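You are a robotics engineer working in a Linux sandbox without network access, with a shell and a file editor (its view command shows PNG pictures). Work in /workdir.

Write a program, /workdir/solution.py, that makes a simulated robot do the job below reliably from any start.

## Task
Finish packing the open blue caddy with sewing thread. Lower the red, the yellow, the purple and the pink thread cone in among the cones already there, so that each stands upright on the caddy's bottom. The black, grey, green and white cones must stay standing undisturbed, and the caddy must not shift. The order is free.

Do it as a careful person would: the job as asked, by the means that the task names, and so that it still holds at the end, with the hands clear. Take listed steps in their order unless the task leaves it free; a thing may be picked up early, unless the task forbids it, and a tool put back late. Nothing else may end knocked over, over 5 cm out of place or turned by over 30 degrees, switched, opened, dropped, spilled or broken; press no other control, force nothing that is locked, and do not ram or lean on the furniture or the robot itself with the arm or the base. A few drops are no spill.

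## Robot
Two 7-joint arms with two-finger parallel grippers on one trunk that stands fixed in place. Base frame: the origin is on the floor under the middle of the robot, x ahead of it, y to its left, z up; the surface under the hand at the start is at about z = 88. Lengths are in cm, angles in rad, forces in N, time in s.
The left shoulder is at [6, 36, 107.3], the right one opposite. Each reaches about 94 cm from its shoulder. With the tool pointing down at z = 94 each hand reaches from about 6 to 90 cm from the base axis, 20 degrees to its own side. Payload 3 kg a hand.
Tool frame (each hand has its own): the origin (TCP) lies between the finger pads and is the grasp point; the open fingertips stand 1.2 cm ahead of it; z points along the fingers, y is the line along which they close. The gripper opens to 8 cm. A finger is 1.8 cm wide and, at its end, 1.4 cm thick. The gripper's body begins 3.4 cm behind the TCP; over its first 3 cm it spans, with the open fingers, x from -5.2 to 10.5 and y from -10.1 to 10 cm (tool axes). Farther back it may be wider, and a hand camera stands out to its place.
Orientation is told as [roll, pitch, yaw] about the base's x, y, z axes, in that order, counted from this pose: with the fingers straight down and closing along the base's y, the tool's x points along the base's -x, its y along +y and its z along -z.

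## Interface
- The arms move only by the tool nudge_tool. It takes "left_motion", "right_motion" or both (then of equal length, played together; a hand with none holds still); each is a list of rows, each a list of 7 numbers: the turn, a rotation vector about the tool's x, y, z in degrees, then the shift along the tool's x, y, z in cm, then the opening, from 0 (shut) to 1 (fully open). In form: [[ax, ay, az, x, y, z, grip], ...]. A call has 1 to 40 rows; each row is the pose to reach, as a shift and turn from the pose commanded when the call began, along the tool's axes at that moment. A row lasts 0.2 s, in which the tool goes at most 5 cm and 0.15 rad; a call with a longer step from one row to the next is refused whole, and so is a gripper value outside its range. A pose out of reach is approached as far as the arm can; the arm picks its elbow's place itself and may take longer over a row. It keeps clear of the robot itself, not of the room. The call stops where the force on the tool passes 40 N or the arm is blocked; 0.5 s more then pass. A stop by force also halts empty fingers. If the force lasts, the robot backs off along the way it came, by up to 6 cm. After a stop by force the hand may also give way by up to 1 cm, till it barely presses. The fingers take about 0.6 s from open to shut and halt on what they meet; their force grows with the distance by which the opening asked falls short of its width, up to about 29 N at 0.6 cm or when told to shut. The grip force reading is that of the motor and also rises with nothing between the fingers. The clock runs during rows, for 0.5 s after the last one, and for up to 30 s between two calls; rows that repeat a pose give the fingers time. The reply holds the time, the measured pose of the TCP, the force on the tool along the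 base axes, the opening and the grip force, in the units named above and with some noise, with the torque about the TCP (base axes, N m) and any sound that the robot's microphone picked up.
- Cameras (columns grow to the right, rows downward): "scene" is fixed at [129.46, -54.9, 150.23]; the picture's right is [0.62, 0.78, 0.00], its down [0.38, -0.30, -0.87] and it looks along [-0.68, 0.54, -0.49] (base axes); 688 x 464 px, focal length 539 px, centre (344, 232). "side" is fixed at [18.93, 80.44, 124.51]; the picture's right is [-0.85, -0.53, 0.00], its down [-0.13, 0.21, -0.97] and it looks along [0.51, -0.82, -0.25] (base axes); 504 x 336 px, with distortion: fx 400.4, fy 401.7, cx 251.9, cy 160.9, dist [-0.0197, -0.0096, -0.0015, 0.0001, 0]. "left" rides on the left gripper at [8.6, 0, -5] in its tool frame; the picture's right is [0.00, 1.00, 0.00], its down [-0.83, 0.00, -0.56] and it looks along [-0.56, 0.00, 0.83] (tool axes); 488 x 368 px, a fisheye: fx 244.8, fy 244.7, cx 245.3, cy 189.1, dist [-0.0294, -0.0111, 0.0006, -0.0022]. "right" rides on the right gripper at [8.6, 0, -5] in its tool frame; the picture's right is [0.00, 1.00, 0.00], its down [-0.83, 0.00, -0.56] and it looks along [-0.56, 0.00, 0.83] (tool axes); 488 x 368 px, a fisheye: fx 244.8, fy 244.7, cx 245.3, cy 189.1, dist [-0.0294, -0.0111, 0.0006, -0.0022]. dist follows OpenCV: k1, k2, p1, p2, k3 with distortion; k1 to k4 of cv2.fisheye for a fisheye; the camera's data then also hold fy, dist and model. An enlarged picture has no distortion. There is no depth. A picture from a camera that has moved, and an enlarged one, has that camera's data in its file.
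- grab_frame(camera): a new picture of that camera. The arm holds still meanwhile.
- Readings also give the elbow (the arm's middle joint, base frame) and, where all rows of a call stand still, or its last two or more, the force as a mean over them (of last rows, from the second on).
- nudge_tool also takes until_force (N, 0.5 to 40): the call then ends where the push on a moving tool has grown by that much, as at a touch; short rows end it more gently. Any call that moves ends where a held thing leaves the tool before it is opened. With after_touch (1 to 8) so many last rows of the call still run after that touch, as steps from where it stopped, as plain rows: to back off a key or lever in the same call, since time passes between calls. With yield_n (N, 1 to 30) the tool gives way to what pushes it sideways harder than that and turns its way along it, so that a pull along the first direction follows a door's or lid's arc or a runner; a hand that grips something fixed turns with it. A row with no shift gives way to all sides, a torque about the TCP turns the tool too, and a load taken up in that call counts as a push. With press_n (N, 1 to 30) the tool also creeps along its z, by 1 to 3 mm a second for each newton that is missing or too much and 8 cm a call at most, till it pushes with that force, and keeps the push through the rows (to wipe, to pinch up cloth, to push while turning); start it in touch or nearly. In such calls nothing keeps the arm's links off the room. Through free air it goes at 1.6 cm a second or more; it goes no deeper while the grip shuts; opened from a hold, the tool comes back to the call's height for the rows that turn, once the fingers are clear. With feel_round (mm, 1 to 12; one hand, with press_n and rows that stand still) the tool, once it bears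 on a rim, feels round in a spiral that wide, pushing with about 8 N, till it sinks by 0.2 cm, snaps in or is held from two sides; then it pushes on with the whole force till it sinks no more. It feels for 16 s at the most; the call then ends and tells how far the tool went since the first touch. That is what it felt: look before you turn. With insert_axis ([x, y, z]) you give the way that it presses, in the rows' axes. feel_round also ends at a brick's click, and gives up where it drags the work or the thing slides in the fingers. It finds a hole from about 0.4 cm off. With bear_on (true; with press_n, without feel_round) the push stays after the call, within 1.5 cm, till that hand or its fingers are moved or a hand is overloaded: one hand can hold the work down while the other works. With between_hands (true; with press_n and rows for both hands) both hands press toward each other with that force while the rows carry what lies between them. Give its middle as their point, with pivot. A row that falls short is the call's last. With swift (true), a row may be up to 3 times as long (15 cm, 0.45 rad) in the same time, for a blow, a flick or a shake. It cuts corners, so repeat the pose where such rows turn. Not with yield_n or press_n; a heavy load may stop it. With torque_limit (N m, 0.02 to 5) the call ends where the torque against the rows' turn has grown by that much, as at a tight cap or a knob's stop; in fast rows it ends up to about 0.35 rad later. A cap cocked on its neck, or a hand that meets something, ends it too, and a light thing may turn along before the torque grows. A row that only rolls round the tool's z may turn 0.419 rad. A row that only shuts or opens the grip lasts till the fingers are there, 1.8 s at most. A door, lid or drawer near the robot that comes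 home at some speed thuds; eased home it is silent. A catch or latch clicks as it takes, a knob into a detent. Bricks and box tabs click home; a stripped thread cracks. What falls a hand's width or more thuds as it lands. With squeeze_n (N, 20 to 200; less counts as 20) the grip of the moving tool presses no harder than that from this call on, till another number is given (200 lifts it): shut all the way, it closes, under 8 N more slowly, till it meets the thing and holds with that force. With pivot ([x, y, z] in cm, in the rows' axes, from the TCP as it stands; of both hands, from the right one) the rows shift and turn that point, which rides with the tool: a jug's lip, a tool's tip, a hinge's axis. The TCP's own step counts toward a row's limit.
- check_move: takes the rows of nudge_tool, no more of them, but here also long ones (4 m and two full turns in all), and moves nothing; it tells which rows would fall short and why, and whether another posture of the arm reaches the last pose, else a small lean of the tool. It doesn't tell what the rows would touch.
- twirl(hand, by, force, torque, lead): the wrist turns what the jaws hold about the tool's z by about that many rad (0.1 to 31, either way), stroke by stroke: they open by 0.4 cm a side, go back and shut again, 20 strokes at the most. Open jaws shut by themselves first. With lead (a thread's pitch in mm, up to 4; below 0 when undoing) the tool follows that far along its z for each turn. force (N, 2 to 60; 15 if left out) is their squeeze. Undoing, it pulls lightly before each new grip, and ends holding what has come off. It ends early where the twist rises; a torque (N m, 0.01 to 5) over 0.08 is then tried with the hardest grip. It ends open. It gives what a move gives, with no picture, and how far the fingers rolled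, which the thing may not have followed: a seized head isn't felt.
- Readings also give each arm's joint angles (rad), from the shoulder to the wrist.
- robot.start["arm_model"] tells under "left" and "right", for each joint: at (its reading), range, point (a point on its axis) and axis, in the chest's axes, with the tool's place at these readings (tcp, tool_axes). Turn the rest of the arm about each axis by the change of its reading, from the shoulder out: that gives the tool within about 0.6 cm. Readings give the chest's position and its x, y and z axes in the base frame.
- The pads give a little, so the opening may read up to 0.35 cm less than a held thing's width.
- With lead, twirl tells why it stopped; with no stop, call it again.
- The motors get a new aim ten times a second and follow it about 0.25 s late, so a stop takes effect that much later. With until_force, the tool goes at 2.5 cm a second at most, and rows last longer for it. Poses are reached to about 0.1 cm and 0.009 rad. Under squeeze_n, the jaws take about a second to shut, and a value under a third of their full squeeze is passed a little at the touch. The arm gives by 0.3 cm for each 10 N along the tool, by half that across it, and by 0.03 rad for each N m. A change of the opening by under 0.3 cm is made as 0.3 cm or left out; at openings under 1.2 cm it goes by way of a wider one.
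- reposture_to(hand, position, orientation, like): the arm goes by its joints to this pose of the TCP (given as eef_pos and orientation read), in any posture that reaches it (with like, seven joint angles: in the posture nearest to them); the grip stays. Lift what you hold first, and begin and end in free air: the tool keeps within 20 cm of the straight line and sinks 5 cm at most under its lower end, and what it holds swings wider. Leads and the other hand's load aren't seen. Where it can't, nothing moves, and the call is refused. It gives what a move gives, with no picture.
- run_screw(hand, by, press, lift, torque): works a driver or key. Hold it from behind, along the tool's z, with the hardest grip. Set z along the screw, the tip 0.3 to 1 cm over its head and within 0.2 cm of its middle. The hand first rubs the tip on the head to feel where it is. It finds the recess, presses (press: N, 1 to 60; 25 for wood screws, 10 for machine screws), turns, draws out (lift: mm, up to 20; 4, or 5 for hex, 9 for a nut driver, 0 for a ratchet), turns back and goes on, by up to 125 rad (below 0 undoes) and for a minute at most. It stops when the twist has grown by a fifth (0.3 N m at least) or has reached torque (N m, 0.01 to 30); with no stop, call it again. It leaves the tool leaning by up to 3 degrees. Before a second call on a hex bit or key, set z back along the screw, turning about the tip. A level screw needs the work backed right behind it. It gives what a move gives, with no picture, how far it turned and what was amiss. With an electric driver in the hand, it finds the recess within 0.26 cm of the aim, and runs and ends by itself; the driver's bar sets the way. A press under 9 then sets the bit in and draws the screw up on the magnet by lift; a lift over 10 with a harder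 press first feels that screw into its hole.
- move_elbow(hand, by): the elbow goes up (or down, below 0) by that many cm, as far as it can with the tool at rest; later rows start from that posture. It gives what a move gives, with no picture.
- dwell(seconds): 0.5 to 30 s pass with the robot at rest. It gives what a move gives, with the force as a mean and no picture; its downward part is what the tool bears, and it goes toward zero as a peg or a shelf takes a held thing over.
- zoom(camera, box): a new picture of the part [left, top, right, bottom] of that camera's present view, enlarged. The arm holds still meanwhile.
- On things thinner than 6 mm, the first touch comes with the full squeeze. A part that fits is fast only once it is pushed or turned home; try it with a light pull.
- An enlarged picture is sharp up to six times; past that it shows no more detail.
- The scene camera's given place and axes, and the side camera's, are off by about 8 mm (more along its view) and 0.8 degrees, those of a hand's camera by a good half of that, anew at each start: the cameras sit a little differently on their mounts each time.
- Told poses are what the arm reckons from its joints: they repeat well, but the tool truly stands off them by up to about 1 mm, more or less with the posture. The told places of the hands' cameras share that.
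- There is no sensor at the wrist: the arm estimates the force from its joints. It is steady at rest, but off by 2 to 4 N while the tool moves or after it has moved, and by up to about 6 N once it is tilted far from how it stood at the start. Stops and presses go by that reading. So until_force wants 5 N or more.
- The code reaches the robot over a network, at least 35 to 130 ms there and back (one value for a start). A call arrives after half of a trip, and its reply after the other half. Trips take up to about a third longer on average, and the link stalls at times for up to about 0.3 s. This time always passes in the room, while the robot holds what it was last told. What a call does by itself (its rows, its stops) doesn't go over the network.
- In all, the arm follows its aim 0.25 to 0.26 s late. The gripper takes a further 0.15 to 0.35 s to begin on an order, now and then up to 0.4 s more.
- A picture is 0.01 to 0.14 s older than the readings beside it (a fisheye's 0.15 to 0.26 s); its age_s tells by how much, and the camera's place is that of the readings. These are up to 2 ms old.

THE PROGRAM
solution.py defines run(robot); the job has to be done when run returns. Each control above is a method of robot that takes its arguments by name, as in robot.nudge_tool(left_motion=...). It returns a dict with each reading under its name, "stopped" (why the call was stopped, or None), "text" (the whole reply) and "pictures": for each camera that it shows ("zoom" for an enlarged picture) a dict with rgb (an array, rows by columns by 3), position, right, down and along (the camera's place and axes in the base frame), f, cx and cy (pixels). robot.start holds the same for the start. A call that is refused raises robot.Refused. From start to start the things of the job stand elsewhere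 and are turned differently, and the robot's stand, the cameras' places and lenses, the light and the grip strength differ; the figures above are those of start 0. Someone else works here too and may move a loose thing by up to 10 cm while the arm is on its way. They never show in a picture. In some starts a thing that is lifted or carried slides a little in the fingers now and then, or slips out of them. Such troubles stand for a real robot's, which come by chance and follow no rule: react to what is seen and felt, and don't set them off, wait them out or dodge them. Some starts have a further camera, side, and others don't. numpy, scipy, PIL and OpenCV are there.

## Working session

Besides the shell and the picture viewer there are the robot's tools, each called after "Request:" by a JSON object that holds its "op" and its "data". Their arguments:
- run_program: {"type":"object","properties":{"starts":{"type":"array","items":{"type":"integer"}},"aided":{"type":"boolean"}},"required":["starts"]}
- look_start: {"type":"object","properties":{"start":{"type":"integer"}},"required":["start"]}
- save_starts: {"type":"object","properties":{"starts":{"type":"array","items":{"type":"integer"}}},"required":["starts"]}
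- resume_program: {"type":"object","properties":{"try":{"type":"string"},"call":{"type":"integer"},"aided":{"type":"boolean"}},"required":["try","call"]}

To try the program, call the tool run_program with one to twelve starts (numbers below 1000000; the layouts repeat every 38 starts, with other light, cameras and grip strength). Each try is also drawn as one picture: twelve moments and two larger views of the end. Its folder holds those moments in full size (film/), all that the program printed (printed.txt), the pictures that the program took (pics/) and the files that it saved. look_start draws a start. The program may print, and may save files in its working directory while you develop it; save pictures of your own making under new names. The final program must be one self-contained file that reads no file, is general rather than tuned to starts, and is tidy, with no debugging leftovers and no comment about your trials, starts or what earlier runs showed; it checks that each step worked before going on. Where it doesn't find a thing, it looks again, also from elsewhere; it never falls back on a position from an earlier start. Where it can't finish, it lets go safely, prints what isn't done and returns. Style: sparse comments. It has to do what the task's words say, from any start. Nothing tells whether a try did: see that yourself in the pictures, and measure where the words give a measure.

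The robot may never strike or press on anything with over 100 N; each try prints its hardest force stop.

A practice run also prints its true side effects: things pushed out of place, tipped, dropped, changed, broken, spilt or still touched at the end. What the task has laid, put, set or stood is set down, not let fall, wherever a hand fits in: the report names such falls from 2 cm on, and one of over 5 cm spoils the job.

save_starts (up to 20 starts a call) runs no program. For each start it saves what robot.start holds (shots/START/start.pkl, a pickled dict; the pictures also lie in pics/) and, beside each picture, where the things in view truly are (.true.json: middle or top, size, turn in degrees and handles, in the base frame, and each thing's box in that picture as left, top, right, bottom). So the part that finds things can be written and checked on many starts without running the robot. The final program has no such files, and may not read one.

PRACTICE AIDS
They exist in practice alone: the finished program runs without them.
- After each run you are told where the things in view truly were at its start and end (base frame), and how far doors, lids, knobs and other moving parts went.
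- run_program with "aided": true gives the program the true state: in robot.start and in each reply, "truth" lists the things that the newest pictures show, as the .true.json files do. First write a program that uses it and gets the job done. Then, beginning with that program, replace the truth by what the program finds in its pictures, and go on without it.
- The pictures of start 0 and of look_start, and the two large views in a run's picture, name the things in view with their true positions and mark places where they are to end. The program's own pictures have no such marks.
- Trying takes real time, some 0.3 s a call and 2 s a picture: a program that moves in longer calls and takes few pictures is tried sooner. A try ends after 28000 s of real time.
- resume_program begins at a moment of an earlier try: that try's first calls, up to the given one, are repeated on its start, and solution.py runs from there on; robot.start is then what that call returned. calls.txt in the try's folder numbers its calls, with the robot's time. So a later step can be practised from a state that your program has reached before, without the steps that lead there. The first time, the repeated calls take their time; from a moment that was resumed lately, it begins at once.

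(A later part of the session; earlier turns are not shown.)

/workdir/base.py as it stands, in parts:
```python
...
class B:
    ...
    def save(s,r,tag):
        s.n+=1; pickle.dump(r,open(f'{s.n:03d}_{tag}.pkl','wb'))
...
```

```bash
cd /workdir && sed -n 780,1105p solution.py
```

```text
def strayed(places, seen):
    return [colour for colour, foot in places.items() if colour not in seen or apart(seen[colour], foot) > 0.6]


class Job:
    def __init__(self, robot):
        self.robot = robot
        self.arms = {hand: Arm(robot, hand) for hand in SIDE}
        self.mounts = {hand: np.zeros(6) for hand in SIDE}
        self.at_work = set(SIDE)
        self.bench = Bench(None, {}, {})
        self.spots, self.plans, self.banned = [], [], {colour: set() for colour in LOOSE}
        self.fallen, self.slipped = {}, set()
        self.seen_packed, self.first_places, self.disturbed = set(), {}, set()

    # ------------------------------------------------------------ getting about

    def look(self, arm):
        return View(self.robot.grab_frame(camera=arm.hand)["pictures"][arm.hand], self.mounts[arm.hand])

    def travel(self, arm, pose):
        """Move the empty hand high over the counter; True if it got there, if need be from a fresh posture."""
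        arm.rise()
        if not arm.move(*pose):
            return True
        arm.reposture(lookouts(arm.hand)[0])
        return not arm.move(*pose)

    def park(self, but=None):
        for hand in sorted(self.at_work - {but}):
            if not self.travel(self.arms[hand], lookouts(hand)[0]):
                raise Impasse(f"the {hand} arm cannot get out of the way")
            self.arms[hand].raise_elbow()
        self.at_work &= {but}

    def take_turn(self, hand):
        """The hand's arm, raised and open, with the other one out of its way."""
        self.park(but=hand)
        self.at_work.add(hand)
        arm = self.arms[hand]
        arm.rise()
        if arm.grip < 1:
            arm.set_opening(FULL_OPENING)
        return arm

    def look_at(self, hand, spot, turn=165, lean=-30, back=0):
        """A view of a spot, by default from straight above it."""
        arm = self.take_turn(hand)
        yaw = bearing(spot - SHOULDER[hand]) - SIDE[hand] * turn
        camera = at_height(spot, LOOKOUT_HEIGHT - 2 * (back > 0)) - back * heading(yaw)
        self.travel(arm, Pose(camera - tool_axes(yaw, lean) @ HAND_CAMERA, yaw, lean))
        return self.look(arm)

    def look_into_caddy(self, first="left"):
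        for hand in sorted(SIDE, key=lambda hand: hand != first):
            yield self.look_at(hand, self.bench.caddy.centre)
            yield self.look_at(hand, self.bench.caddy.centre, 140, -25, 3)

    def look_around(self, first):
        """Ever new views of the counter, beginning with the given hand's side."""
        for hand in sorted(SIDE, key=lambda hand: hand != first):
            for lookout in lookouts(hand):
                arm = self.take_turn(hand)
                self.travel(arm, lookout)
                yield self.look(arm)
        for camera in ("scene", "side"):
            if camera in self.robot.start["pictures"]:
                yield View(self.robot.grab_frame(camera=camera)["pictures"][camera])

    # ------------------------------------------------------------ finding things

    def survey(self):
        """Map the counter and learn how the hands' cameras sit on their mounts."""
        self.park()
        views = [(hand, self.look(arm)) for hand, arm in self.arms.items()]
        self.spots = [spot for hand, view in views for spot in bare_spots(view, hand)]
        box = self.find_caddy([view for _, view in views])
        overhead = []
        for hand in sorted(SIDE, key=lambda hand: hand not in self.at_work):
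            overhead.append(self.look_at(hand, box.origin))
            views.append((hand, overhead[-1]))
            views += [(hand, self.look_at(hand, box.origin, turn, 0, 14)) for turn in (85, 0)]
        things, rough = {"blue": box}, Caddy(box)
        for colour in LOOSE:
            sightings = [(seen.match / np.linalg.norm(seen.origin - view.position), seen)
                         for _, view in views for seen in standing_cones(view, colour, rough)]
            if sightings:
                things[colour] = max(sightings, key=lambda pair: pair[0])[1]
        self.mounts = calibrate(views, things)
        known, self.fallen = self.bench.places(), {}
        self.bench = Bench(Caddy(things.pop("blue")), {}, {colour: seen.origin for colour, seen in things.items()})
        for view in chain(overhead, self.look_into_caddy()):
            contents = self.contents(view, known)
            if all(colour in contents for colour in FIXED):
                break
        else:
            raise Impasse("the cones that belong in the caddy are not all seen standing")
        self.bench.fixed = {colour: contents[colour] for colour in FIXED}
        self.first_places = self.first_places or self.bench.fixed
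        self.note(contents)
        for colour in LOOSE:
            if colour not in self.bench.cones:
                self.find_cone(colour, self.look_around("left"))

    def find_caddy(self, views):
        turns = [turned(angle) for angle in range(0, 180, 30)]
        for view in chain(views, self.look_around("left")):
            for seen in search(view, BOX, "blue", TABLE, turns, ON_COUNTER)[:1]:
                if seen.match < 0.25 or max(apart(seen.origin, shoulder) for shoulder in SHOULDER.values()) > 105:
                    continue
                above = self.look_at(nearer_hand(seen.origin), seen.origin)
                for box in search(above, BOX, "blue", TABLE, turns, ON_COUNTER)[:1]:
                    free = fit(above, BOX, "blue", box.origin, box.axes, ANYHOW)
                    if free.match > 0.65 and abs(free.origin[2] - TABLE) < 3:
                        return box
        raise Impasse("the caddy was not found")

    def find_cone(self, colour, views):
        self.fallen.pop(colour, None)
        for view, find in ((view, find) for view in views for find in (standing_cones, lying_cones)):
            for seen in find(view, colour, self.bench.caddy):
                middle = at_height(seen.origin + CONE_HEIGHT / 2 * seen.axes[:, 2], TABLE)
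                if all(apart(middle, foot) > 4 for foot in self.bench.feet(without=colour)):
                    self.bench.cones[colour] = middle
                    if find is lying_cones:
                        self.fallen[colour] = seen
                    return

    def contents(self, view, known):
        """The cones in the caddy. Placing them by its rim in the same picture cancels the camera's error."""
        caddy = self.bench.caddy
        box = fit(view, BOX, "blue", at_height(caddy.centre, TABLE), caddy.axes, ON_COUNTER, 1.0)
        pictured = Caddy(box) if box.match > 0.5 and apart(box.origin, caddy.centre) < 0.5 else caddy
        found = cones_in_caddy(view, pictured, known)
        return {colour: caddy.world(pictured.local(foot)) for colour, foot in found.items()}

    def note(self, contents):
        self.seen_packed = set(LOOSE) & set(contents)
        self.bench.cones.update({colour: contents[colour] for colour in sorted(self.seen_packed)})
        self.disturbed = set(strayed(self.first_places, contents))

    def inspect(self, hand):
        """Look into the caddy, from more sides if need be; True if all that should be there is in its place."""
        for view in self.look_into_caddy(hand):
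            contents = self.contents(view, self.bench.places())
            if not strayed(self.bench.fixed, contents) and set(filter(self.bench.packed, LOOSE)) <= set(contents):
                self.note(contents)
                return True
        return False

    def trace(self, hand, colour):
        """See where a cone has got to; if it or the caddy's contents are amiss, map everything anew."""
        if not self.bench.packed(colour):
            last = self.bench.cones.pop(colour)
            self.find_cone(colour, (self.look_at(hand, last, *pose) for pose in ((0, 0, 14), (85, 0, 14), ())))
        if not self.inspect(hand) or colour not in self.bench.cones:
            self.survey()

    # ------------------------------------------------------------ moving a cone

    def grasp(self, arm, plan):
        """Come down round the cone in stages, with a look after each, and shut the fingers."""
        foot, hold = self.bench.cones[plan.colour], (CONE_HEIGHT - plan.depth) * UP
        pick, place = Pose(foot + hold, plan.pick.yaw, plan.lean), Pose(plan.goal + hold, plan.place.yaw, plan.lean)
        if not (self.travel(arm, raised(pick)) and arm.reaches(pick, place)):
            self.banned[plan.colour].add((plan.hand, plan.lean))
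            arm.reposture(lookouts(arm.hand)[0])
            raise Setback("the arm cannot take that posture")
        if plan.pick.opening < FULL_OPENING:
            arm.set_opening(plan.pick.opening)
        clear = CADDY_FLOOR + CONE_HEIGHT + 1.0 + hand_extent(arm.axes, -UP)
        for height in np.linspace(clear, pick.point[2], 4):
            if arm.move(at_height(foot, height), step=2, until_force=10 if height == clear else 8):
                raise Obstacle("the hand met something on its way down")
            if not self.bench.packed(plan.colour):
                foot = self.confirm(arm, plan.colour, foot, UPRIGHT, STANDING, 0.9).origin
                self.bench.cones[plan.colour] = foot
        arm.move(foot + hold, step=0.5)
        self.shut(arm, widest=5.6)

    def confirm(self, arm, colour, origin, axes, freedom, tolerance):
        seen = fit(self.look(arm), THREAD, colour, origin, axes, freedom, 1.5)
        if seen.match < 0.45 or apart(seen.origin, origin) > tolerance:
            raise Setback("the cone is not where it was")
        return seen

    def shut(self, arm, widest):
        opening = arm.opening
        arm.set_opening(0)
        if not 3.6 < arm.opening < widest:
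            arm.release(min(opening, FULL_OPENING))
            raise Setback("the fingers did not close on the thread")

    def carry(self, arm, colour, *pose, **options):
        stopped = arm.move(*pose, **options)
        if "left the tool" in (stopped or "") or arm.opening < 1.8:
            self.bench.cones[colour] = at_height(arm.point, TABLE)
            self.slipped.add(colour)
            arm.set_opening(max(arm.opening, RELEASE_OPENING))
            self.robot.dwell(seconds=1.5)
            raise Setback("the cone slipped out")
        return stopped

    def hang(self, arm, plan):
        """Where the held cone would stand, from the grasp point, and by how much it is tilted."""
        drop = (CONE_HEIGHT - plan.depth) * UP
        seen = fit(self.look(arm), THREAD, plan.colour, arm.point - drop, UPRIGHT, ANYHOW[:5], 1.5)
        if seen.match < 0.45:
            return -drop, 0.0
        aside = at_height(seen.origin + 4 * seen.axes[:, 2] - arm.point, 0)
        aside = unit(aside) * max(0, np.linalg.norm(aside) - 0.2)
        return at_height(aside, seen.origin[2] - arm.point[2]), float(np.degrees(np.arccos(seen.axes[2, 2])))

    def set_down(self, arm, plan, goal, stance, most_tilt):
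        """Take the held cone over the goal, lower it till it stands and let go. False if it cannot stand there."""
        self.carry(arm, plan.colour, at_height(arm.aim_point, CARRY), step=1.5)
        offset, tilt = self.hang(arm, plan)
        height = max(CARRY, CADDY_FLOOR + CONE_HEIGHT + 2.3 - offset[2])
        if tilt > most_tilt:
            return False
        self.carry(arm, plan.colour, at_height(arm.aim_point, height), step=1.5)
        if self.carry(arm, plan.colour, at_height(goal, height), stance.yaw, step=2.5):
            return False
        offset, tilt = self.hang(arm, plan)
        rest, opening = goal - offset, arm.opening
        if tilt > most_tilt:
            return False
        self.carry(arm, plan.colour, at_height(rest, height), step=1)
        for _ in range(3):
            if not self.carry(arm, plan.colour, rest + 2 * UP, step=1, until_force=10):
                break
        for _ in range(3):
            if arm.point[2] > rest[2] + 4:
                break
            self.carry(arm, plan.colour, rest - UP, step=0.25, until_force=6)
            slide = max(0, opening - arm.opening) / TAPER
            if arm.point[2] < rest[2] + slide + 0.7:
                arm.release(stance.opening)
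                arm.rise(step=1.5)
                self.bench.cones[plan.colour] = goal
                self.slipped.discard(plan.colour)
                return True
        return False

    def transfer(self, plan):
        arm = self.take_turn(plan.hand)
        self.grasp(arm, plan)
        if not self.set_down(arm, plan, plan.goal, plan.place, most_tilt=7):
            if not self.set_down(arm, plan, self.bench.cones[plan.colour], plan.pick, most_tilt=180):
                raise Impasse("a cone could not be set down")
            raise Obstacle("the cone had to be put back")

    def rescue(self, plan):
        """Pick up a fallen cone and set it on a bare spot."""
        arm, seen = self.take_turn(plan.hand), self.fallen[plan.colour]
        arm.set_opening(plan.opening)
        if not self.travel(arm, raised(plan.pick)) or arm.move(plan.pick.point + 7 * UP, step=2, until_force=10):
            raise Obstacle("the hand met something on its way down")
        close = self.confirm(arm, plan.colour, seen.origin, seen.axes, ANYHOW, 2.0)
        point = close.origin + close.axes[:, 2] * ((plan.pick.point - seen.origin) @ seen.axes[:, 2])
        if arm.move(at_height(point, max(point[2], plan.pick.point[2])), step=1, until_force=8):
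            raise Obstacle("the hand met something on its way down")
        self.shut(arm, widest=plan.opening - 1)
        self.carry(arm, plan.colour, *raised(plan.pick), step=1.5)
        self.carry(arm, plan.colour, *raised(plan.place), step=2.5)
        self.carry(arm, plan.colour, plan.place.point + 3 * UP, step=1, until_force=10)
        self.carry(arm, plan.colour, plan.place.point - 1.5 * UP, step=0.15, until_force=6)
        arm.release(plan.opening)
        arm.rise(step=1.5)
        self.bench.cones[plan.colour] = plan.goal
        self.banned[plan.colour].clear()

    # ------------------------------------------------------------ the whole

    def next_move(self, todo):
        for colour in filter(self.fallen.get, todo):
            for plan in plan_rescues(self.bench, colour, self.fallen[colour], self.spots):
                if (plan.hand, plan.lean) in self.banned[colour]:
                    continue
                if self.take_turn(plan.hand).reaches(plan.pick, plan.place):
                    return self.rescue, plan
        self.plans = plan_job(self.bench, todo, self.spots, self.banned, self.plans)
        for plan in self.plans:
            if plan.pick and plan.colour not in self.fallen:
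                return self.transfer, plan
        raise Impasse("no grasp fits")

    def pack(self):
        """Move cone after cone; one that has slipped into the caddy is taken again and set down properly."""
        self.survey()
        tries = Counter()
        while todo := [colour for colour in self.bench.cones
                       if (colour in self.slipped or not self.bench.packed(colour)) and tries[colour] < MOST_TRIES]:
            move, plan = self.next_move(todo)
            tries[plan.colour] += 1
            try:
                move(plan)
            except Obstacle as obstacle:
                print(f"{plan.colour}: {obstacle}; looking at everything again")
                self.banned[plan.colour].add((plan.hand, plan.lean))
                self.survey()
                continue
            except Setback as setback:
                print(f"{plan.colour}: {setback}; looking for it again")
            self.trace(plan.hand, plan.colour)

    def stand_clear(self):
        for arm in self.arms.values():
            if arm.grip == 0:
                arm.move(at_height(arm.aim_point, TABLE + 8), step=0.4, until_force=8)
                arm.set_opening(RELEASE_OPENING)
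        self.park()


def run(robot):
    job = Job(robot)
    for step in (job.pack, job.stand_clear):
        try:
            step()
        except (Impasse, robot.Refused) as reason:
            print(f"Stopped: {reason}")
    left_out = [colour for colour in LOOSE if colour not in job.seen_packed]
    print(f"Not packed: {', '.join(left_out)}" if left_out else "All four cones stand in the caddy.")
    if job.disturbed:
        print(f"No longer seen in its place: {', '.join(sorted(job.disturbed))}")
```

View /workdir/runs/032_start132/film.png

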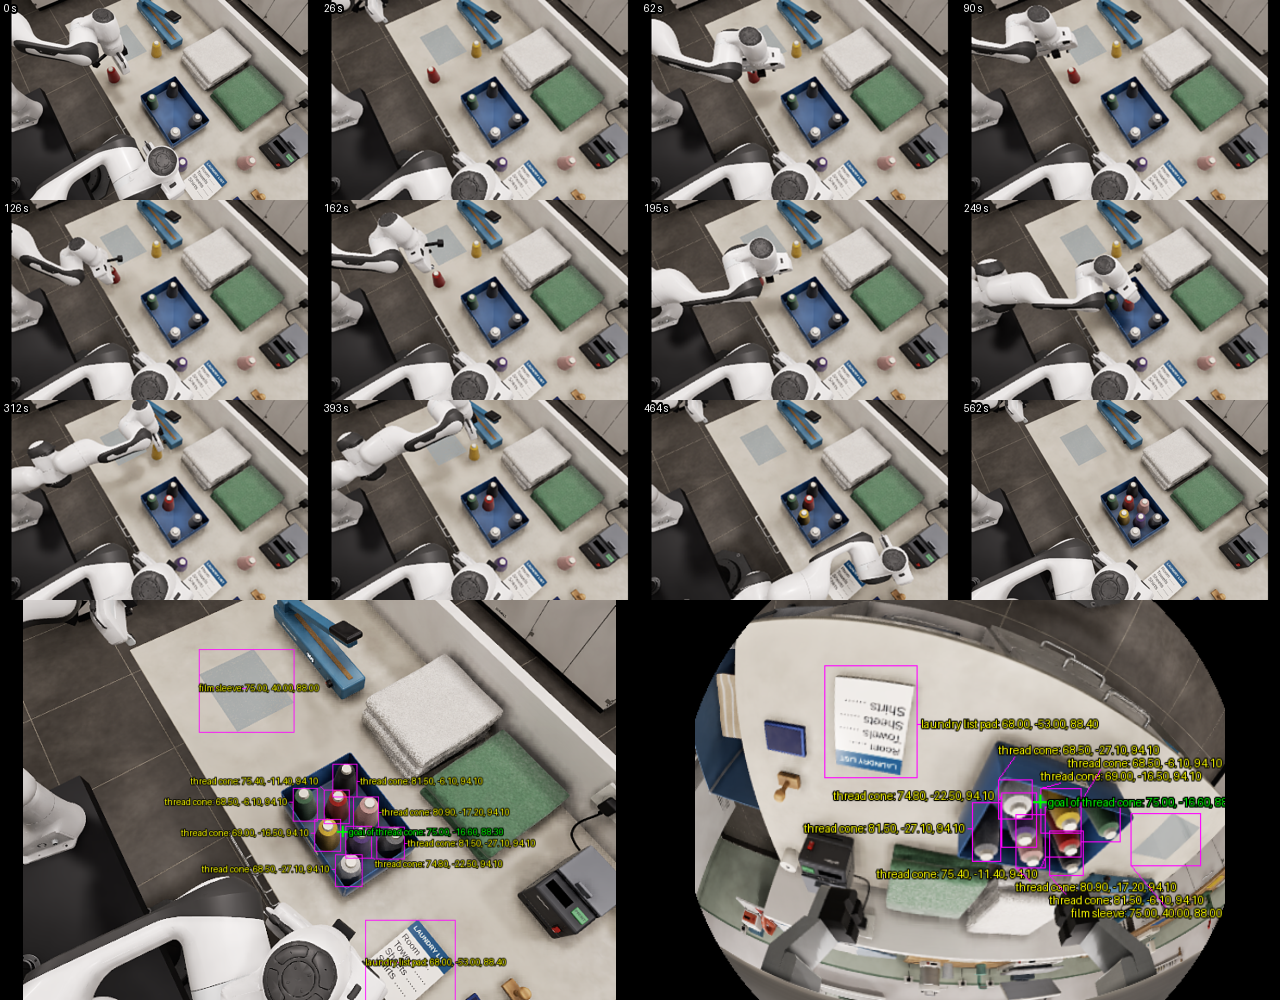

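View /workdir/runs/032_start128/film.png

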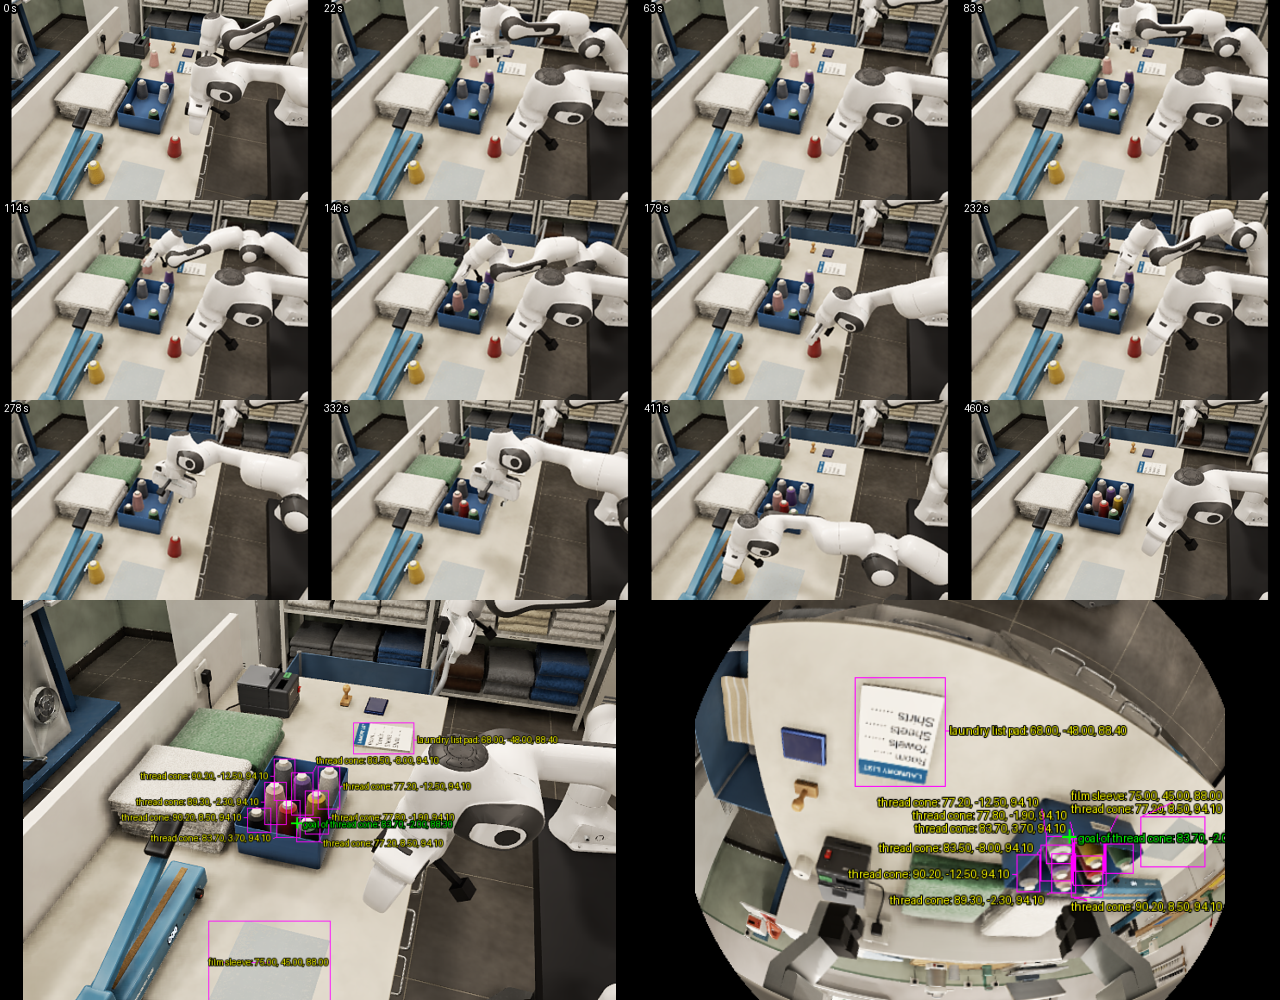

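```bash
cd /workdir; for d in runs/032_start*; do echo "== $d"; cat $d/printed.txt; done; ls runs/032_start128; grep -n -i "stop\|left the" runs/032_start128/calls.txt | head -20; head -5 runs/032_start128/calls.txt | cut -c1-300
```

```text
== runs/032_start126
purple: the cone is not where it was; looking for it again
All four cones stand in the caddy.
== runs/032_start127
purple: the cone is not where it was; looking for it again
red: the cone had to be put back; looking at everything again
red: the cone slipped out; looking for it again
red: the cone slipped out; looking for it again
yellow: the cone slipped out; looking for it again
All four cones stand in the caddy.
== runs/032_start128
pink: the cone is not where it was; looking for it again
red: the cone had to be put back; looking at everything again
All four cones stand in the caddy.
== runs/032_start129
pink: the cone is not where it was; looking for it again
All four cones stand in the caddy.
== runs/032_start130
purple: the cone slipped out; looking for it again
pink: the cone slipped out; looking for it again
pink: the cone slipped out; looking for it again
purple: the cone is not where it was; looking for it again
All four cones stand in the caddy.
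== runs/032_start131
pink: the cone slipped out; looking for it again
purple: the cone slipped out; looking for it again
All four cones stand in the caddy.
== runs/032_start132
red: the cone slipped out; looking for it again
red: the cone slipped out; looking for it again
red: the cone slipped out; looking for it again
yellow: the cone slipped out; looking for it again
yellow: the cone slipped out; looking for it again
yellow: the cone slipped out; looking for it again
All four cones stand in the caddy.
== runs/032_start133
yellow: the cone slipped out; looking for it again
All four cones stand in the caddy.
== runs/032_start134
All four cones stand in the caddy.
== runs/032_start135
All four cones stand in the caddy.
== runs/032_start136
All four cones stand in the caddy.
== runs/032_start137
purple: the cone is not where it was; looking for it again
All four cones stand in the caddy.
calls.txt
film
film.png
pics
printed.txt
solution.py
1 2.4 s nudge_tool
2 3.9 s nudge_tool
3 6.9 s nudge_tool
4 7.0 s grab_frame
5 7.2 s grab_frame
```

```bash
cd /workdir && awk '{printf "%s:%s:%s  ", $1,$2,substr($4,1,5)} END{print ""}' runs/032_start132/calls.txt | fold -w 200; ls runs/032_start132/pics | grep png | tr '\n' ' '; echo; cat src/dev.py 2>/dev/null | head -120 || cat dev.py
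```

```text
1:3.2:nudge  2:5.1:nudge  3:5.2:grab_  4:5.2:grab_  5:9.5:nudge  6:13.3:nudge  7:13.3:grab_  8:15.0:nudge  9:15.1:grab_  10:18.8:nudge  11:18.9:grab_  12:22.7:nudge  13:22.7:grab_  14:25.7:nudge  15:2
7.1:move_  16:31.0:nudge  17:35.0:nudge  18:35.0:grab_  19:38.8:nudge  20:38.8:grab_  21:42.6:nudge  22:42.6:grab_  23:62.2:nudge  24:65.8:nudge  25:65.8:check  26:70.7:nudge  27:70.7:grab_  28:72.2:n
udge  29:72.3:grab_  30:73.8:nudge  31:73.9:grab_  32:75.4:nudge  33:75.5:grab_  34:76.9:nudge  35:78.6:nudge  36:80.0:nudge  37:81.4:nudge  38:83.4:dwell  39:85.4:nudge  40:86.5:nudge  41:90.3:nudge 
 42:94.0:nudge  43:94.1:grab_  44:98.2:nudge  45:102.1:nudge  46:102.2:grab_  47:113.6:nudge  48:113.7:check  49:118.5:nudge  50:118.5:grab_  51:120.1:nudge  52:120.1:grab_  53:121.7:nudge  54:121.7:g
rab_  55:123.3:nudge  56:123.3:grab_  57:124.8:nudge  58:126.4:nudge  59:129.6:nudge  60:129.6:grab_  61:130.8:nudge  62:132.2:nudge  63:133.5:nudge  64:135.6:dwell  65:136.7:nudge  66:140.5:nudge  67
:144.2:nudge  68:144.3:grab_  69:148.3:nudge  70:152.3:nudge  71:152.3:grab_  72:162.4:nudge  73:162.5:check  74:167.3:nudge  75:167.4:grab_  76:168.9:nudge  77:169.0:grab_  78:170.5:nudge  79:170.6:g
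rab_  80:172.1:nudge  81:172.2:grab_  82:173.6:nudge  83:175.4:nudge  84:177.1:nudge  85:178.4:nudge  86:180.5:dwell  87:182.4:nudge  88:183.6:nudge  89:187.3:nudge  90:191.1:nudge  91:191.1:grab_  92
:195.2:nudge  93:199.2:nudge  94:199.2:grab_  95:210.4:nudge  96:210.4:check  97:215.3:nudge  98:215.3:grab_  99:216.9:nudge  100:216.9:grab_  101:218.5:nudge  102:218.5:grab_  103:220.1:nudge  104:22
0.1:grab_  105:221.5:nudge  106:223.4:nudge  107:226.5:nudge  108:226.6:grab_  109:228.0:nudge  110:231.7:nudge  111:231.8:grab_  112:233.4:nudge  113:239.2:nudge  114:241.9:nudge  115:243.1:nudge  11
6:244.6:nudge  117:245.5:nudge  118:248.7:nudge  119:249.6:nudge  120:251.8:nudge  121:251.8:grab_  122:258.9:nudge  123:263.1:nudge  124:263.1:check  125:268.1:nudge  126:268.1:grab_  127:269.7:nudge
  128:269.7:grab_  129:271.3:nudge  130:271.3:grab_  131:272.9:nudge  132:272.9:grab_  133:274.3:nudge  134:276.2:nudge  135:278.5:nudge  136:280.0:nudge  137:282.1:dwell  138:283.6:nudge  139:284.8:n
udge  140:286.5:nudge  141:286.6:grab_  142:290.6:nudge  143:294.6:nudge  144:294.6:grab_  145:303.0:nudge  146:307.1:nudge  147:307.2:check  148:312.1:nudge  149:312.1:grab_  150:313.7:nudge  151:313
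.7:grab_  152:315.3:nudge  153:315.3:grab_  154:316.9:nudge  155:316.9:grab_  156:318.3:nudge  157:320.0:nudge  158:321.6:nudge  159:323.0:nudge  160:325.0:dwell  161:327.0:nudge  162:328.1:nudge  163
:329.9:nudge  164:329.9:grab_  165:334.0:nudge  166:338.0:nudge  167:338.0:grab_  168:346.7:nudge  169:350.9:nudge  170:350.9:check  171:355.8:nudge  172:355.9:grab_  173:357.4:nudge  174:357.4:grab_ 
 175:359.0:nudge  176:359.0:grab_  177:360.6:nudge  178:360.6:grab_  179:362.0:nudge  180:364.0:nudge  181:367.0:nudge  182:368.4:nudge  183:370.4:dwell  184:371.6:nudge  185:373.3:nudge  186:373.4:gr
ab_  187:377.4:nudge  188:381.4:nudge  189:381.4:grab_  190:389.5:nudge  191:393.4:nudge  192:393.5:check  193:398.4:nudge  194:398.5:grab_  195:400.0:nudge  196:400.1:grab_  197:401.6:nudge  198:401.
6:grab_  199:403.2:nudge  200:403.2:grab_  201:404.6:nudge  202:406.7:nudge  203:409.8:nudge  204:409.9:grab_  205:411.3:nudge  206:415.9:nudge  207:415.9:grab_  208:417.7:nudge  209:423.6:nudge  210:
426.5:nudge  211:427.8:nudge  212:429.0:nudge  213:430.2:nudge  214:433.3:nudge  215:434.3:nudge  216:438.0:nudge  217:441.8:nudge  218:441.8:grab_  219:449.1:nudge  220:453.0:nudge  221:454.5:move_  
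222:455.7:move_  223:459.2:nudge  224:459.3:check  225:464.1:nudge  226:464.2:grab_  227:465.7:nudge  228:465.8:grab_  229:467.3:nudge  230:467.4:grab_  231:468.9:nudge  232:469.0:grab_  233:470.4:nud
ge  234:472.0:nudge  235:475.2:nudge  236:475.2:grab_  237:476.6:nudge  238:481.0:nudge  239:481.1:grab_  240:482.5:nudge  241:488.3:nudge  242:490.9:nudge  243:492.1:nudge  244:495.2:nudge  245:496.2
:nudge  246:501.8:nudge  247:501.8:grab_  248:506.5:nudge  249:510.4:nudge  250:510.5:check  251:515.4:nudge  252:515.4:grab_  253:517.0:nudge  254:517.0:grab_  255:518.5:nudge  256:518.6:grab_  257:5
20.1:nudge  258:520.1:grab_  259:521.5:nudge  260:523.2:nudge  261:526.3:nudge  262:526.4:grab_  263:527.8:nudge  264:531.5:nudge  265:531.6:grab_  266:533.0:nudge  267:538.8:nudge  268:541.5:nudge  2
69:542.7:nudge  270:544.0:nudge  271:545.2:nudge  272:548.3:nudge  273:549.5:nudge  274:553.6:nudge  275:553.7:grab_  276:557.8:nudge  277:561.6:nudge  
000_left.png 000_right.png 000_scene.png 000_side.png 004_left.png 005_right.png 009_right.png 011_right.png 014_right.png 016_right.png 023_left.png 026_left.png 028_left.png 035_left.png 037_left.png 039_left.png 041_left.png 054_left.png 058_left.png 063_left.png 066_left.png 068_left.png 070_left.png 075_left.png 085_left.png 089_left.png 094_left.png 096_left.png 098_left.png 101_left.png 112_left.png 116_left.png 121_left.png 123_left.png 125_left.png 127_left.png 132_left.png 135_left.png 147_left.png 153_left.png 155_left.png 157_left.png 159_left.png 169_left.png 173_left.png 179_left.png 181_left.png 183_left.png 185_left.png 195_left.png 198_left.png 204_left.png 206_left.png 208_left.png 210_left.png 219_left.png 222_left.png 228_left.png 230_left.png 232_left.png 234_left.png 238_left.png 242_left.png 254_left.png 263_right.png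 265_right.png 267_right.png 269_right.png 273_right.png 276_right.png 285_right.png 290_right.png 293_right.png 295_right.png 297_right.png 301_right.png 304_right.png 315_right.png 


# ---- development wrapper
import builtins, pickle, time as _t
def print(*a):
    with open('log.txt','a') as f: builtins.print(*a,file=f)
np.set_printoptions(suppress=True,precision=2,linewidth=200)
_run=run; _N=[0]
def _wrap(cls,name,after):
    f=getattr(cls,name)
    def g(self,*a,**k):
        r=f(self,*a,**k); after(self,r,*a,**k); return r
    setattr(cls,name,g)
def _cone(reply,p):
    T=[t for t in reply.get('truth',[]) if t['name']=='thread cone']
    if not T: return ''
    t=min(T,key=lambda t:apart(t['centre'],p)); return f"rel{np.array(t['centre'])-p} cone{t['centre']} tilt{t['tilt']}"
def _look(self,arm):
    r=self.robot.grab_frame(camera=arm.hand); _N[0]+=1
    import inspect as I
    tag=I.stack()[1].function+'_'+I.stack()[2].function
    pickle.dump(dict(pic=r['pictures'][arm.hand],truth=r.get('truth',[]),hand=arm.hand,tag=tag,point=arm.point,axes=arm.axes,opening=arm.opening,mount=self.mounts[arm.hand]),open(f"{_N[0]:03d}_{tag.replace('<','').replace('>','')}.pkl",'wb'))
    print(f'   look {_N[0]} {tag}')
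    return View(r['pictures'][arm.hand],self.mounts[arm.hand])
Job.look=_look
_wrap(Arm,'play',lambda s,r,poses,**k: print(f"  {s.reply['time']:.1f} {s.hand[0]} tcp{s.point} err{np.linalg.norm(s.point-poses[-1][0]):.2f} y{s.angles[0]:.0f} l{s.angles[1]:.0f} r{s.angles[2]:.0f} op{s.opening} f{s.reply[s.hand+'_contact_force']} {_cone(s.reply,s.point) if s.point[2]<116 else ''} {(r or '')[:90]} J{np.array(s.reply[s.hand+'_joint angles'])}"))
_wrap(Arm,'reposture',lambda s,r,p: print('REPOSTURE',s.hand,s.point,np.array(s.reply[s.hand+'_joint angles']),s.reply['stopped']))
_wrap(Job,'hang',lambda s,r,*a: print('   HANG',r[0],round(r[1],1)))
_wrap(Job,'note',lambda s,r,c: print('   INSPECT',s.disturbed,[(a,b[:2]) for a,b in c.items()]))
_wrap(Job,'survey',lambda s,r: print('   SURVEY',s.mounts,s.bench.caddy.centre,bearing(s.bench.caddy.axes[:,0]),s.bench.fixed,s.bench.cones))
_pn=plan_job
def plan_job(*a):
    W=_pn(*a); p=W[0]; print('PLAN',p.hand,p.colour,a[0].cones[p.colour],p.goal,f'score{p.score:.2f} lean{p.lean} depth{p.depth}',p.pick and (round(p.pick.yaw),p.pick.opening,round(p.place.yaw),p.place.opening)); return W
_fit=fit
def fit(*a):
    import inspect as I
    r=_fit(*a); c=I.currentframe().f_back.f_code.co_name
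    if c in('confirm','hang','contents','find_caddy'): print(f'   fit {c} {a[2]} {r.origin} moved{apart(r.origin,a[3]):.2f} m{r.match:.2f}')
    return r
def run(robot):
    cm=robot.check_move
    def check(**k):
        r=cm(**k); print('   CHECK',r['text'][:400].replace('\n',' ')); return r
    try: robot.check_move=check
    except Exception as e: print(e)
    _run(robot)
_rescue=Job.rescue
def _r(self,p):
    s=self.fallen[p.colour]; print('RESCUE',p.hand,p.colour,s.origin,round(bearing(s.axes[:,2])),'pick',round(p.pick.yaw),p.pick.lean,p.pick.roll,p.opening,'place',p.place.point,round(p.place.yaw),p.place.lean); return _rescue(self,p)
Job.rescue=_r
def _leant(s,r,*a,**k):
    for l in s.reply['text'].splitlines():
        if 'leant' in l or ('hardest' in l and l!=getattr(Arm,'_h',None)): print('LEANT',s.reply['time'],l)
        if 'hardest' in l: Arm._h=l
    T=[t for t in s.reply.get('truth',[]) if t['name']=='thread cone' and t['centre'][2]>93.95 and t['centre'][2]<94.4]
    F=Arm.__dict__.get('_f')
    if F is None: Arm._f=F=[]
    for t in T:
        c=np.array(t['centre'])
        if s.reply['time']<45 and all(apart(c,f)>2 for f in F): F.append(c)
        for f in F:
            if apart(c,f)<2 and (np.abs(c-f).max()>0.05 or t['tilt']>0): print('TOUCHED',s.reply['time'],f,c,t['tilt']); f[:]=c
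_wrap(Arm,'play',_leant)
```

```bash
cd /workdir && cat mk.sh; cat ev.sh; for d in runs/0[12]*_start* runs/03*_start*; do n=$(grep -c "slipped out" $d/printed.txt); if [ "$n" != "0" ]; then echo "$d $(grep 'slipped out' $d/printed.txt | cut -d: -f1 | tr '\n' ' ')"; fi; done; ls -d runs/*_start* | wc -l
```

```text
#!/bin/bash
cd /workdir; cat src/p1_geom.py src/p2_vision.py src/p3_arm.py src/p4_job.py ${@/#/src/} > solution.py; python3 -m py_compile solution.py && wc -l solution.py
#!/bin/bash
for d in runs/$1_start*; do echo "== $d"; grep -E "LEANT|TOUCHED|looking for|looking at|PUSH|RESCUE|REPOST|fell short|Stopped|Not packed|All four|o longer|left the|Trace|Error" $d/log.txt | sed 's/; looking for it again//; s/stopped in row/row/; s/; the commanded.*//' | cut -c1-${2:-200} | uniq -c; done
runs/027_start116 yellow purple red 
runs/027_start120 red 
runs/032_start127 red red yellow 
runs/032_start130 purple pink pink 
runs/032_start131 pink purple 
runs/032_start132 red red red yellow yellow yellow 
runs/032_start133 yellow 
123
```

```bash
cd /workdir && for d in runs/*_start*; do [ -f $d/log.txt ] || continue; n=$(grep -c "slipped out" $d/log.txt); if [ "$n" != "0" ]; then echo "$d $(grep 'slipped out' $d/log.txt | cut -d: -f1 | tr '\n' ' ')"; fi; done; grep -B3 -A1 "left the tool" runs/030_start*/log.txt | cut -c1-260 | head -50
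```

```text
runs/010_start47 purple yellow 
runs/011_start52 pink pink red yellow 
runs/011_start55 pink 
runs/011_start56 pink 
runs/011_start59 red 
runs/011_start60 pink 
runs/016_start66 yellow 
runs/016_start71 purple 
runs/019_start66 red red 
runs/019_start71 red red red red red 
runs/020_start81 purple red yellow 
runs/021_start81 yellow 
runs/022_start66 purple purple yellow 
runs/026_start67 yellow red purple pink 
runs/026_start73 purple red pink yellow 
runs/026_start77 pink pink red red purple purple yellow 
runs/029_start103 red 
runs/030_start86 purple purple purple 
runs/030_start93 pink purple 
runs/030_start94 yellow 
runs/031_start103 red 
runs/030_start86/log.txt-   fit confirm purple [ 82.96 -46.13  88.  ] moved0.02 m0.85
runs/030_start86/log.txt-  109.4 r tcp[ 82.94 -46.14  97.09] err0.02 y-8 l40 r0 op8.0 f[0.6, -1.8, -0.1] rel[-0.04 -0.16 -3.39] cone[82.9, -46.3, 93.7] tilt0  J[ 0.09  0.62 -0.2   1.74  0.49  0.11 -0.36]
runs/030_start86/log.txt-  111.2 r tcp[ 82.96 -46.14  97.12] err0.02 y-8 l40 r0 op5.02 f[0.7, -2.1, -1.0] rel[-0.06 -0.06 -3.32] cone[82.9, -46.2, 93.8] tilt0  J[ 0.1   0.62 -0.21  1.73  0.48  0.12 -0.35]
runs/030_start86/log.txt:  113.2 r tcp[ 82.98 -46.08 107.02] err4.48 y-8 l40 r0 op4.0 f[-1.4, -0.4, -3.6] rel[  0.02  -0.42 -13.32] cone[83.0, -46.5, 93.7] tilt0 stopped in row 8 (right hand): the held thing left the tool; the commanded pose is now the J[ 0.22
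runs/030_start86/log.txt-  114.6 r tcp[ 83.   -46.06 107.03] err0.03 y-8 l40 r0 op5.67 f[-1.8, -1.0, -2.8] rel[  0.    -0.44 -13.33] cone[83.0, -46.5, 93.7] tilt0  J[ 0.22  0.49 -0.38  1.7   0.41  0.31 -0.27]
--
runs/030_start86/log.txt-   fit confirm purple [ 83.01 -46.36  88.  ] moved0.01 m0.95
runs/030_start86/log.txt-  283.0 r tcp[ 83.01 -46.36  97.07] err0.03 y-8 l15 r0 op7.94 f[0.1, -0.4, 1.1] rel[-0.01 -0.14 -3.37] cone[83.0, -46.5, 93.7] tilt0  J[ 0.01  0.69 -0.19  1.4   0.15  0.79 -0.08]
runs/030_start86/log.txt-  284.7 r tcp[ 83.   -46.37  97.07] err0.03 y-8 l15 r0 op4.99 f[-0.2, -0.6, 0.9] rel[ 0.   -0.03 -3.27] cone[83.0, -46.4, 93.8] tilt0  J[ 0.01  0.69 -0.19  1.4   0.15  0.79 -0.08]
runs/030_start86/log.txt:  287.4 r tcp[ 83.04 -46.36 110.73] err0.77 y-8 l15 r0 op2.36 f[0.4, 0.0, -3.6] rel[ -0.04   0.46 -17.03] cone[83.0, -45.9, 93.7] tilt0 stopped in row 11 (right hand): the held thing left the tool; the commanded pose is now th J[ 0.   
runs/030_start86/log.txt-  288.8 r tcp[ 83.02 -46.36 110.76] err0.04 y-8 l15 r0 op5.74 f[0.6, -0.3, -3.0] rel[ -0.02   0.46 -17.06] cone[83.0, -45.9, 93.7] tilt0  J[ 0.    0.6  -0.2   1.2   0.13  1.09 -0.06]
--
runs/030_start86/log.txt-   fit hang purple [ 83.08 -45.75 102.48] moved0.11 m0.97
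runs/030_start86/log.txt-   HANG [-0.    0.   -9.02] 0.8
runs/030_start86/log.txt-  332.8 r tcp[ 83.08 -45.82 111.46] err0.05 y-7 l15 r0 op4.99 f[0.1, -0.1, -2.2] rel[-0.08  0.02 -3.36] cone[83.0, -45.8, 108.1] tilt0  J[-0.01  0.6  -0.18  1.18  0.12  1.11 -0.06]
runs/030_start86/log.txt:  334.6 r tcp[ 83.43 -35.17 111.42] err26.29 y-3 l15 r-0 op0.4 f[-0.8, -2.1, -1.3] rel[  0.17  -3.83 -17.72] cone[83.6, -39.0, 93.7] tilt0 stopped in row 6 (right hand): the held thing left the tool; the commanded pose is now the J[ 0.
runs/030_start86/log.txt-  336.0 r tcp[ 83.45 -35.18 111.46] err0.05 y-3 l15 r-0 op5.7 f[-1.4, -1.3, -1.7] rel[  0.15  -3.82 -17.76] cone[83.6, -39.0, 93.7] tilt0  J[ 0.12  0.59 -0.15  1.2   0.07  1.1   0.03]
--
runs/030_start93/log.txt-   fit confirm pink [ 82.72 -45.78  88.  ] moved0.03 m0.86
runs/030_start93/log.txt-  77.0 r tcp[ 82.73 -45.79  97.11] err0.02 y-7 l10 r0 op7.99 f[-1.7, -0.3, 2.0] rel[-0.03 -0.11 -3.41] cone[82.7, -45.9, 93.7] tilt0  J[-0.01  0.73 -0.16  1.31  0.13  0.94 -0.06]
runs/030_start93/log.txt-  78.8 r tcp[ 82.72 -45.81  97.16] err0.07 y-7 l10 r0 op4.93 f[-0.7, -0.7, 0.1] rel[-0.02  0.01 -3.36] cone[82.7, -45.8, 93.8] tilt0  J[-0.01  0.72 -0.16  1.32  0.13  0.93 -0.06]
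runs/030_start93/log.txt:  80.7 r tcp[ 82.69 -45.73 106.34] err5.16 y-7 l10 r0 op3.56 f[-0.3, -0.4, -0.2] rel[  0.01   0.43 -12.64] cone[82.7, -45.3, 93.7] tilt0 stopped in row 8 (right hand): the held thing left the tool; the commanded pose is now the J[-0.02
runs/030_start93/log.txt-  82.1 r tcp[ 82.7  -45.75 106.32] err0.03 y-7 l10 r0 op5.69 f[-0.9, -0.6, -0.8] rel[  0.     0.45 -12.62] cone[82.7, -45.3, 93.7] tilt0  J[-0.02  0.67 -0.16  1.17  0.11  1.14 -0.05]
--
runs/030_start93/log.txt-   fit confirm purple [ 61.23 -25.62  88.  ] moved0.03 m1.00
runs/030_start93/log.txt-  303.3 r tcp[ 61.25 -25.6   97.07] err0.04 y10 l0 r0 op7.99 f[-1.2, -1.4, 1.0] rel[-0.05 -0.2  -3.37] cone[61.2, -25.8, 93.7] tilt0  J[-0.05  0.17  0.25  2.13 -0.06  0.84  0.04]
runs/030_start93/log.txt-  305.2 r tcp[ 61.26 -25.61  97.08] err0.03 y10 l0 r0 op4.97 f[-1.1, -1.5, 0.8] rel[-0.06 -0.09 -3.28] cone[61.2, -25.7, 93.8] tilt1  J[-0.05  0.17  0.25  2.13 -0.06  0.84  0.04]
runs/030_start93/log.txt:  307.1 r tcp[ 61.2  -25.62 105.96] err5.54 y10 l0 r-0 op3.96 f[-1.8, -1.0, -0.2] rel[  0.3   -0.68 -12.26] cone[61.5, -26.3, 93.7] tilt0 stopped in row 8 (right hand): the held thing left the tool; the commanded pose is now the J[-0.0
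runs/030_start93/log.txt-  308.5 r tcp[ 61.21 -25.63 105.98] err0.02 y10 l0 r-0 op5.72 f[-0.2, -1.2, -0.1] rel[  0.29  -0.67 -12.28] cone[61.5, -26.3, 93.7] tilt0  J[-0.06  0.05  0.25  2.04 -0.02  1.05  0.01]
--
runs/030_start94/log.txt-   fit confirm yellow [88.44 21.56 88.  ] moved0.04 m1.00
runs/030_start94/log.txt-  130.7 l tcp[88.51 21.58 97.07] err0.08 y-10 l15 r0 op8.0 f[-0.9, 1.0, 1.3] rel[ 0.19  0.02 -3.37] cone[88.7, 21.6, 93.7] tilt0  J[ 0.36  1.   -0.38  0.89  0.36  1.03 -0.12]
runs/030_start94/log.txt-  132.4 l tcp[88.5  21.54 97.12] err0.06 y-10 l15 r0 op4.99 f[0.1, 1.5, 1.3] rel[ 0.2  -0.04 -3.32] cone[88.7, 21.5, 93.8] tilt0  J[ 0.37  1.   -0.38  0.9   0.36  1.03 -0.12]
runs/030_start94/log.txt:  133.9 l tcp[ 88.44  21.54 102.37] err9.34 y-10 l15 r0 op1.76 f[-0.1, 2.4, 0.7] rel[ 0.16 -0.34 -8.67] cone[88.6, 21.2, 93.7] tilt0 stopped in row 5 (left hand): the held thing left the tool; the commanded pose is now the  J[ 0.34  0.
runs/030_start94/log.txt-  135.4 l tcp[ 88.43  21.59 102.37] err0.05 y-10 l15 r0 op5.74 f[0.2, 2.9, 1.9] rel[ 0.17 -0.39 -8.67] cone[88.6, 21.2, 93.7] tilt0  J[ 0.34  0.98 -0.38  0.79  0.34  1.15 -0.1 ]
```

```bash
cd /workdir && python - <<'E'
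from PIL import Image
ids=['041_left','054_left','070_left','075_left','085_left','101_left','112_left','127_left','132_left','159_left','185_left','210_left']
W=Image.new('RGB',(488*4,368*3))
for i,n in enumerate(ids):
    W.paste(Image.open(f'runs/032_start132/pics/{n}.png').convert('RGB'),(488*(i%4),368*(i//4)))
W.resize((1464,828)).save('v/s132.png')
E
```

```text
(no output)
```

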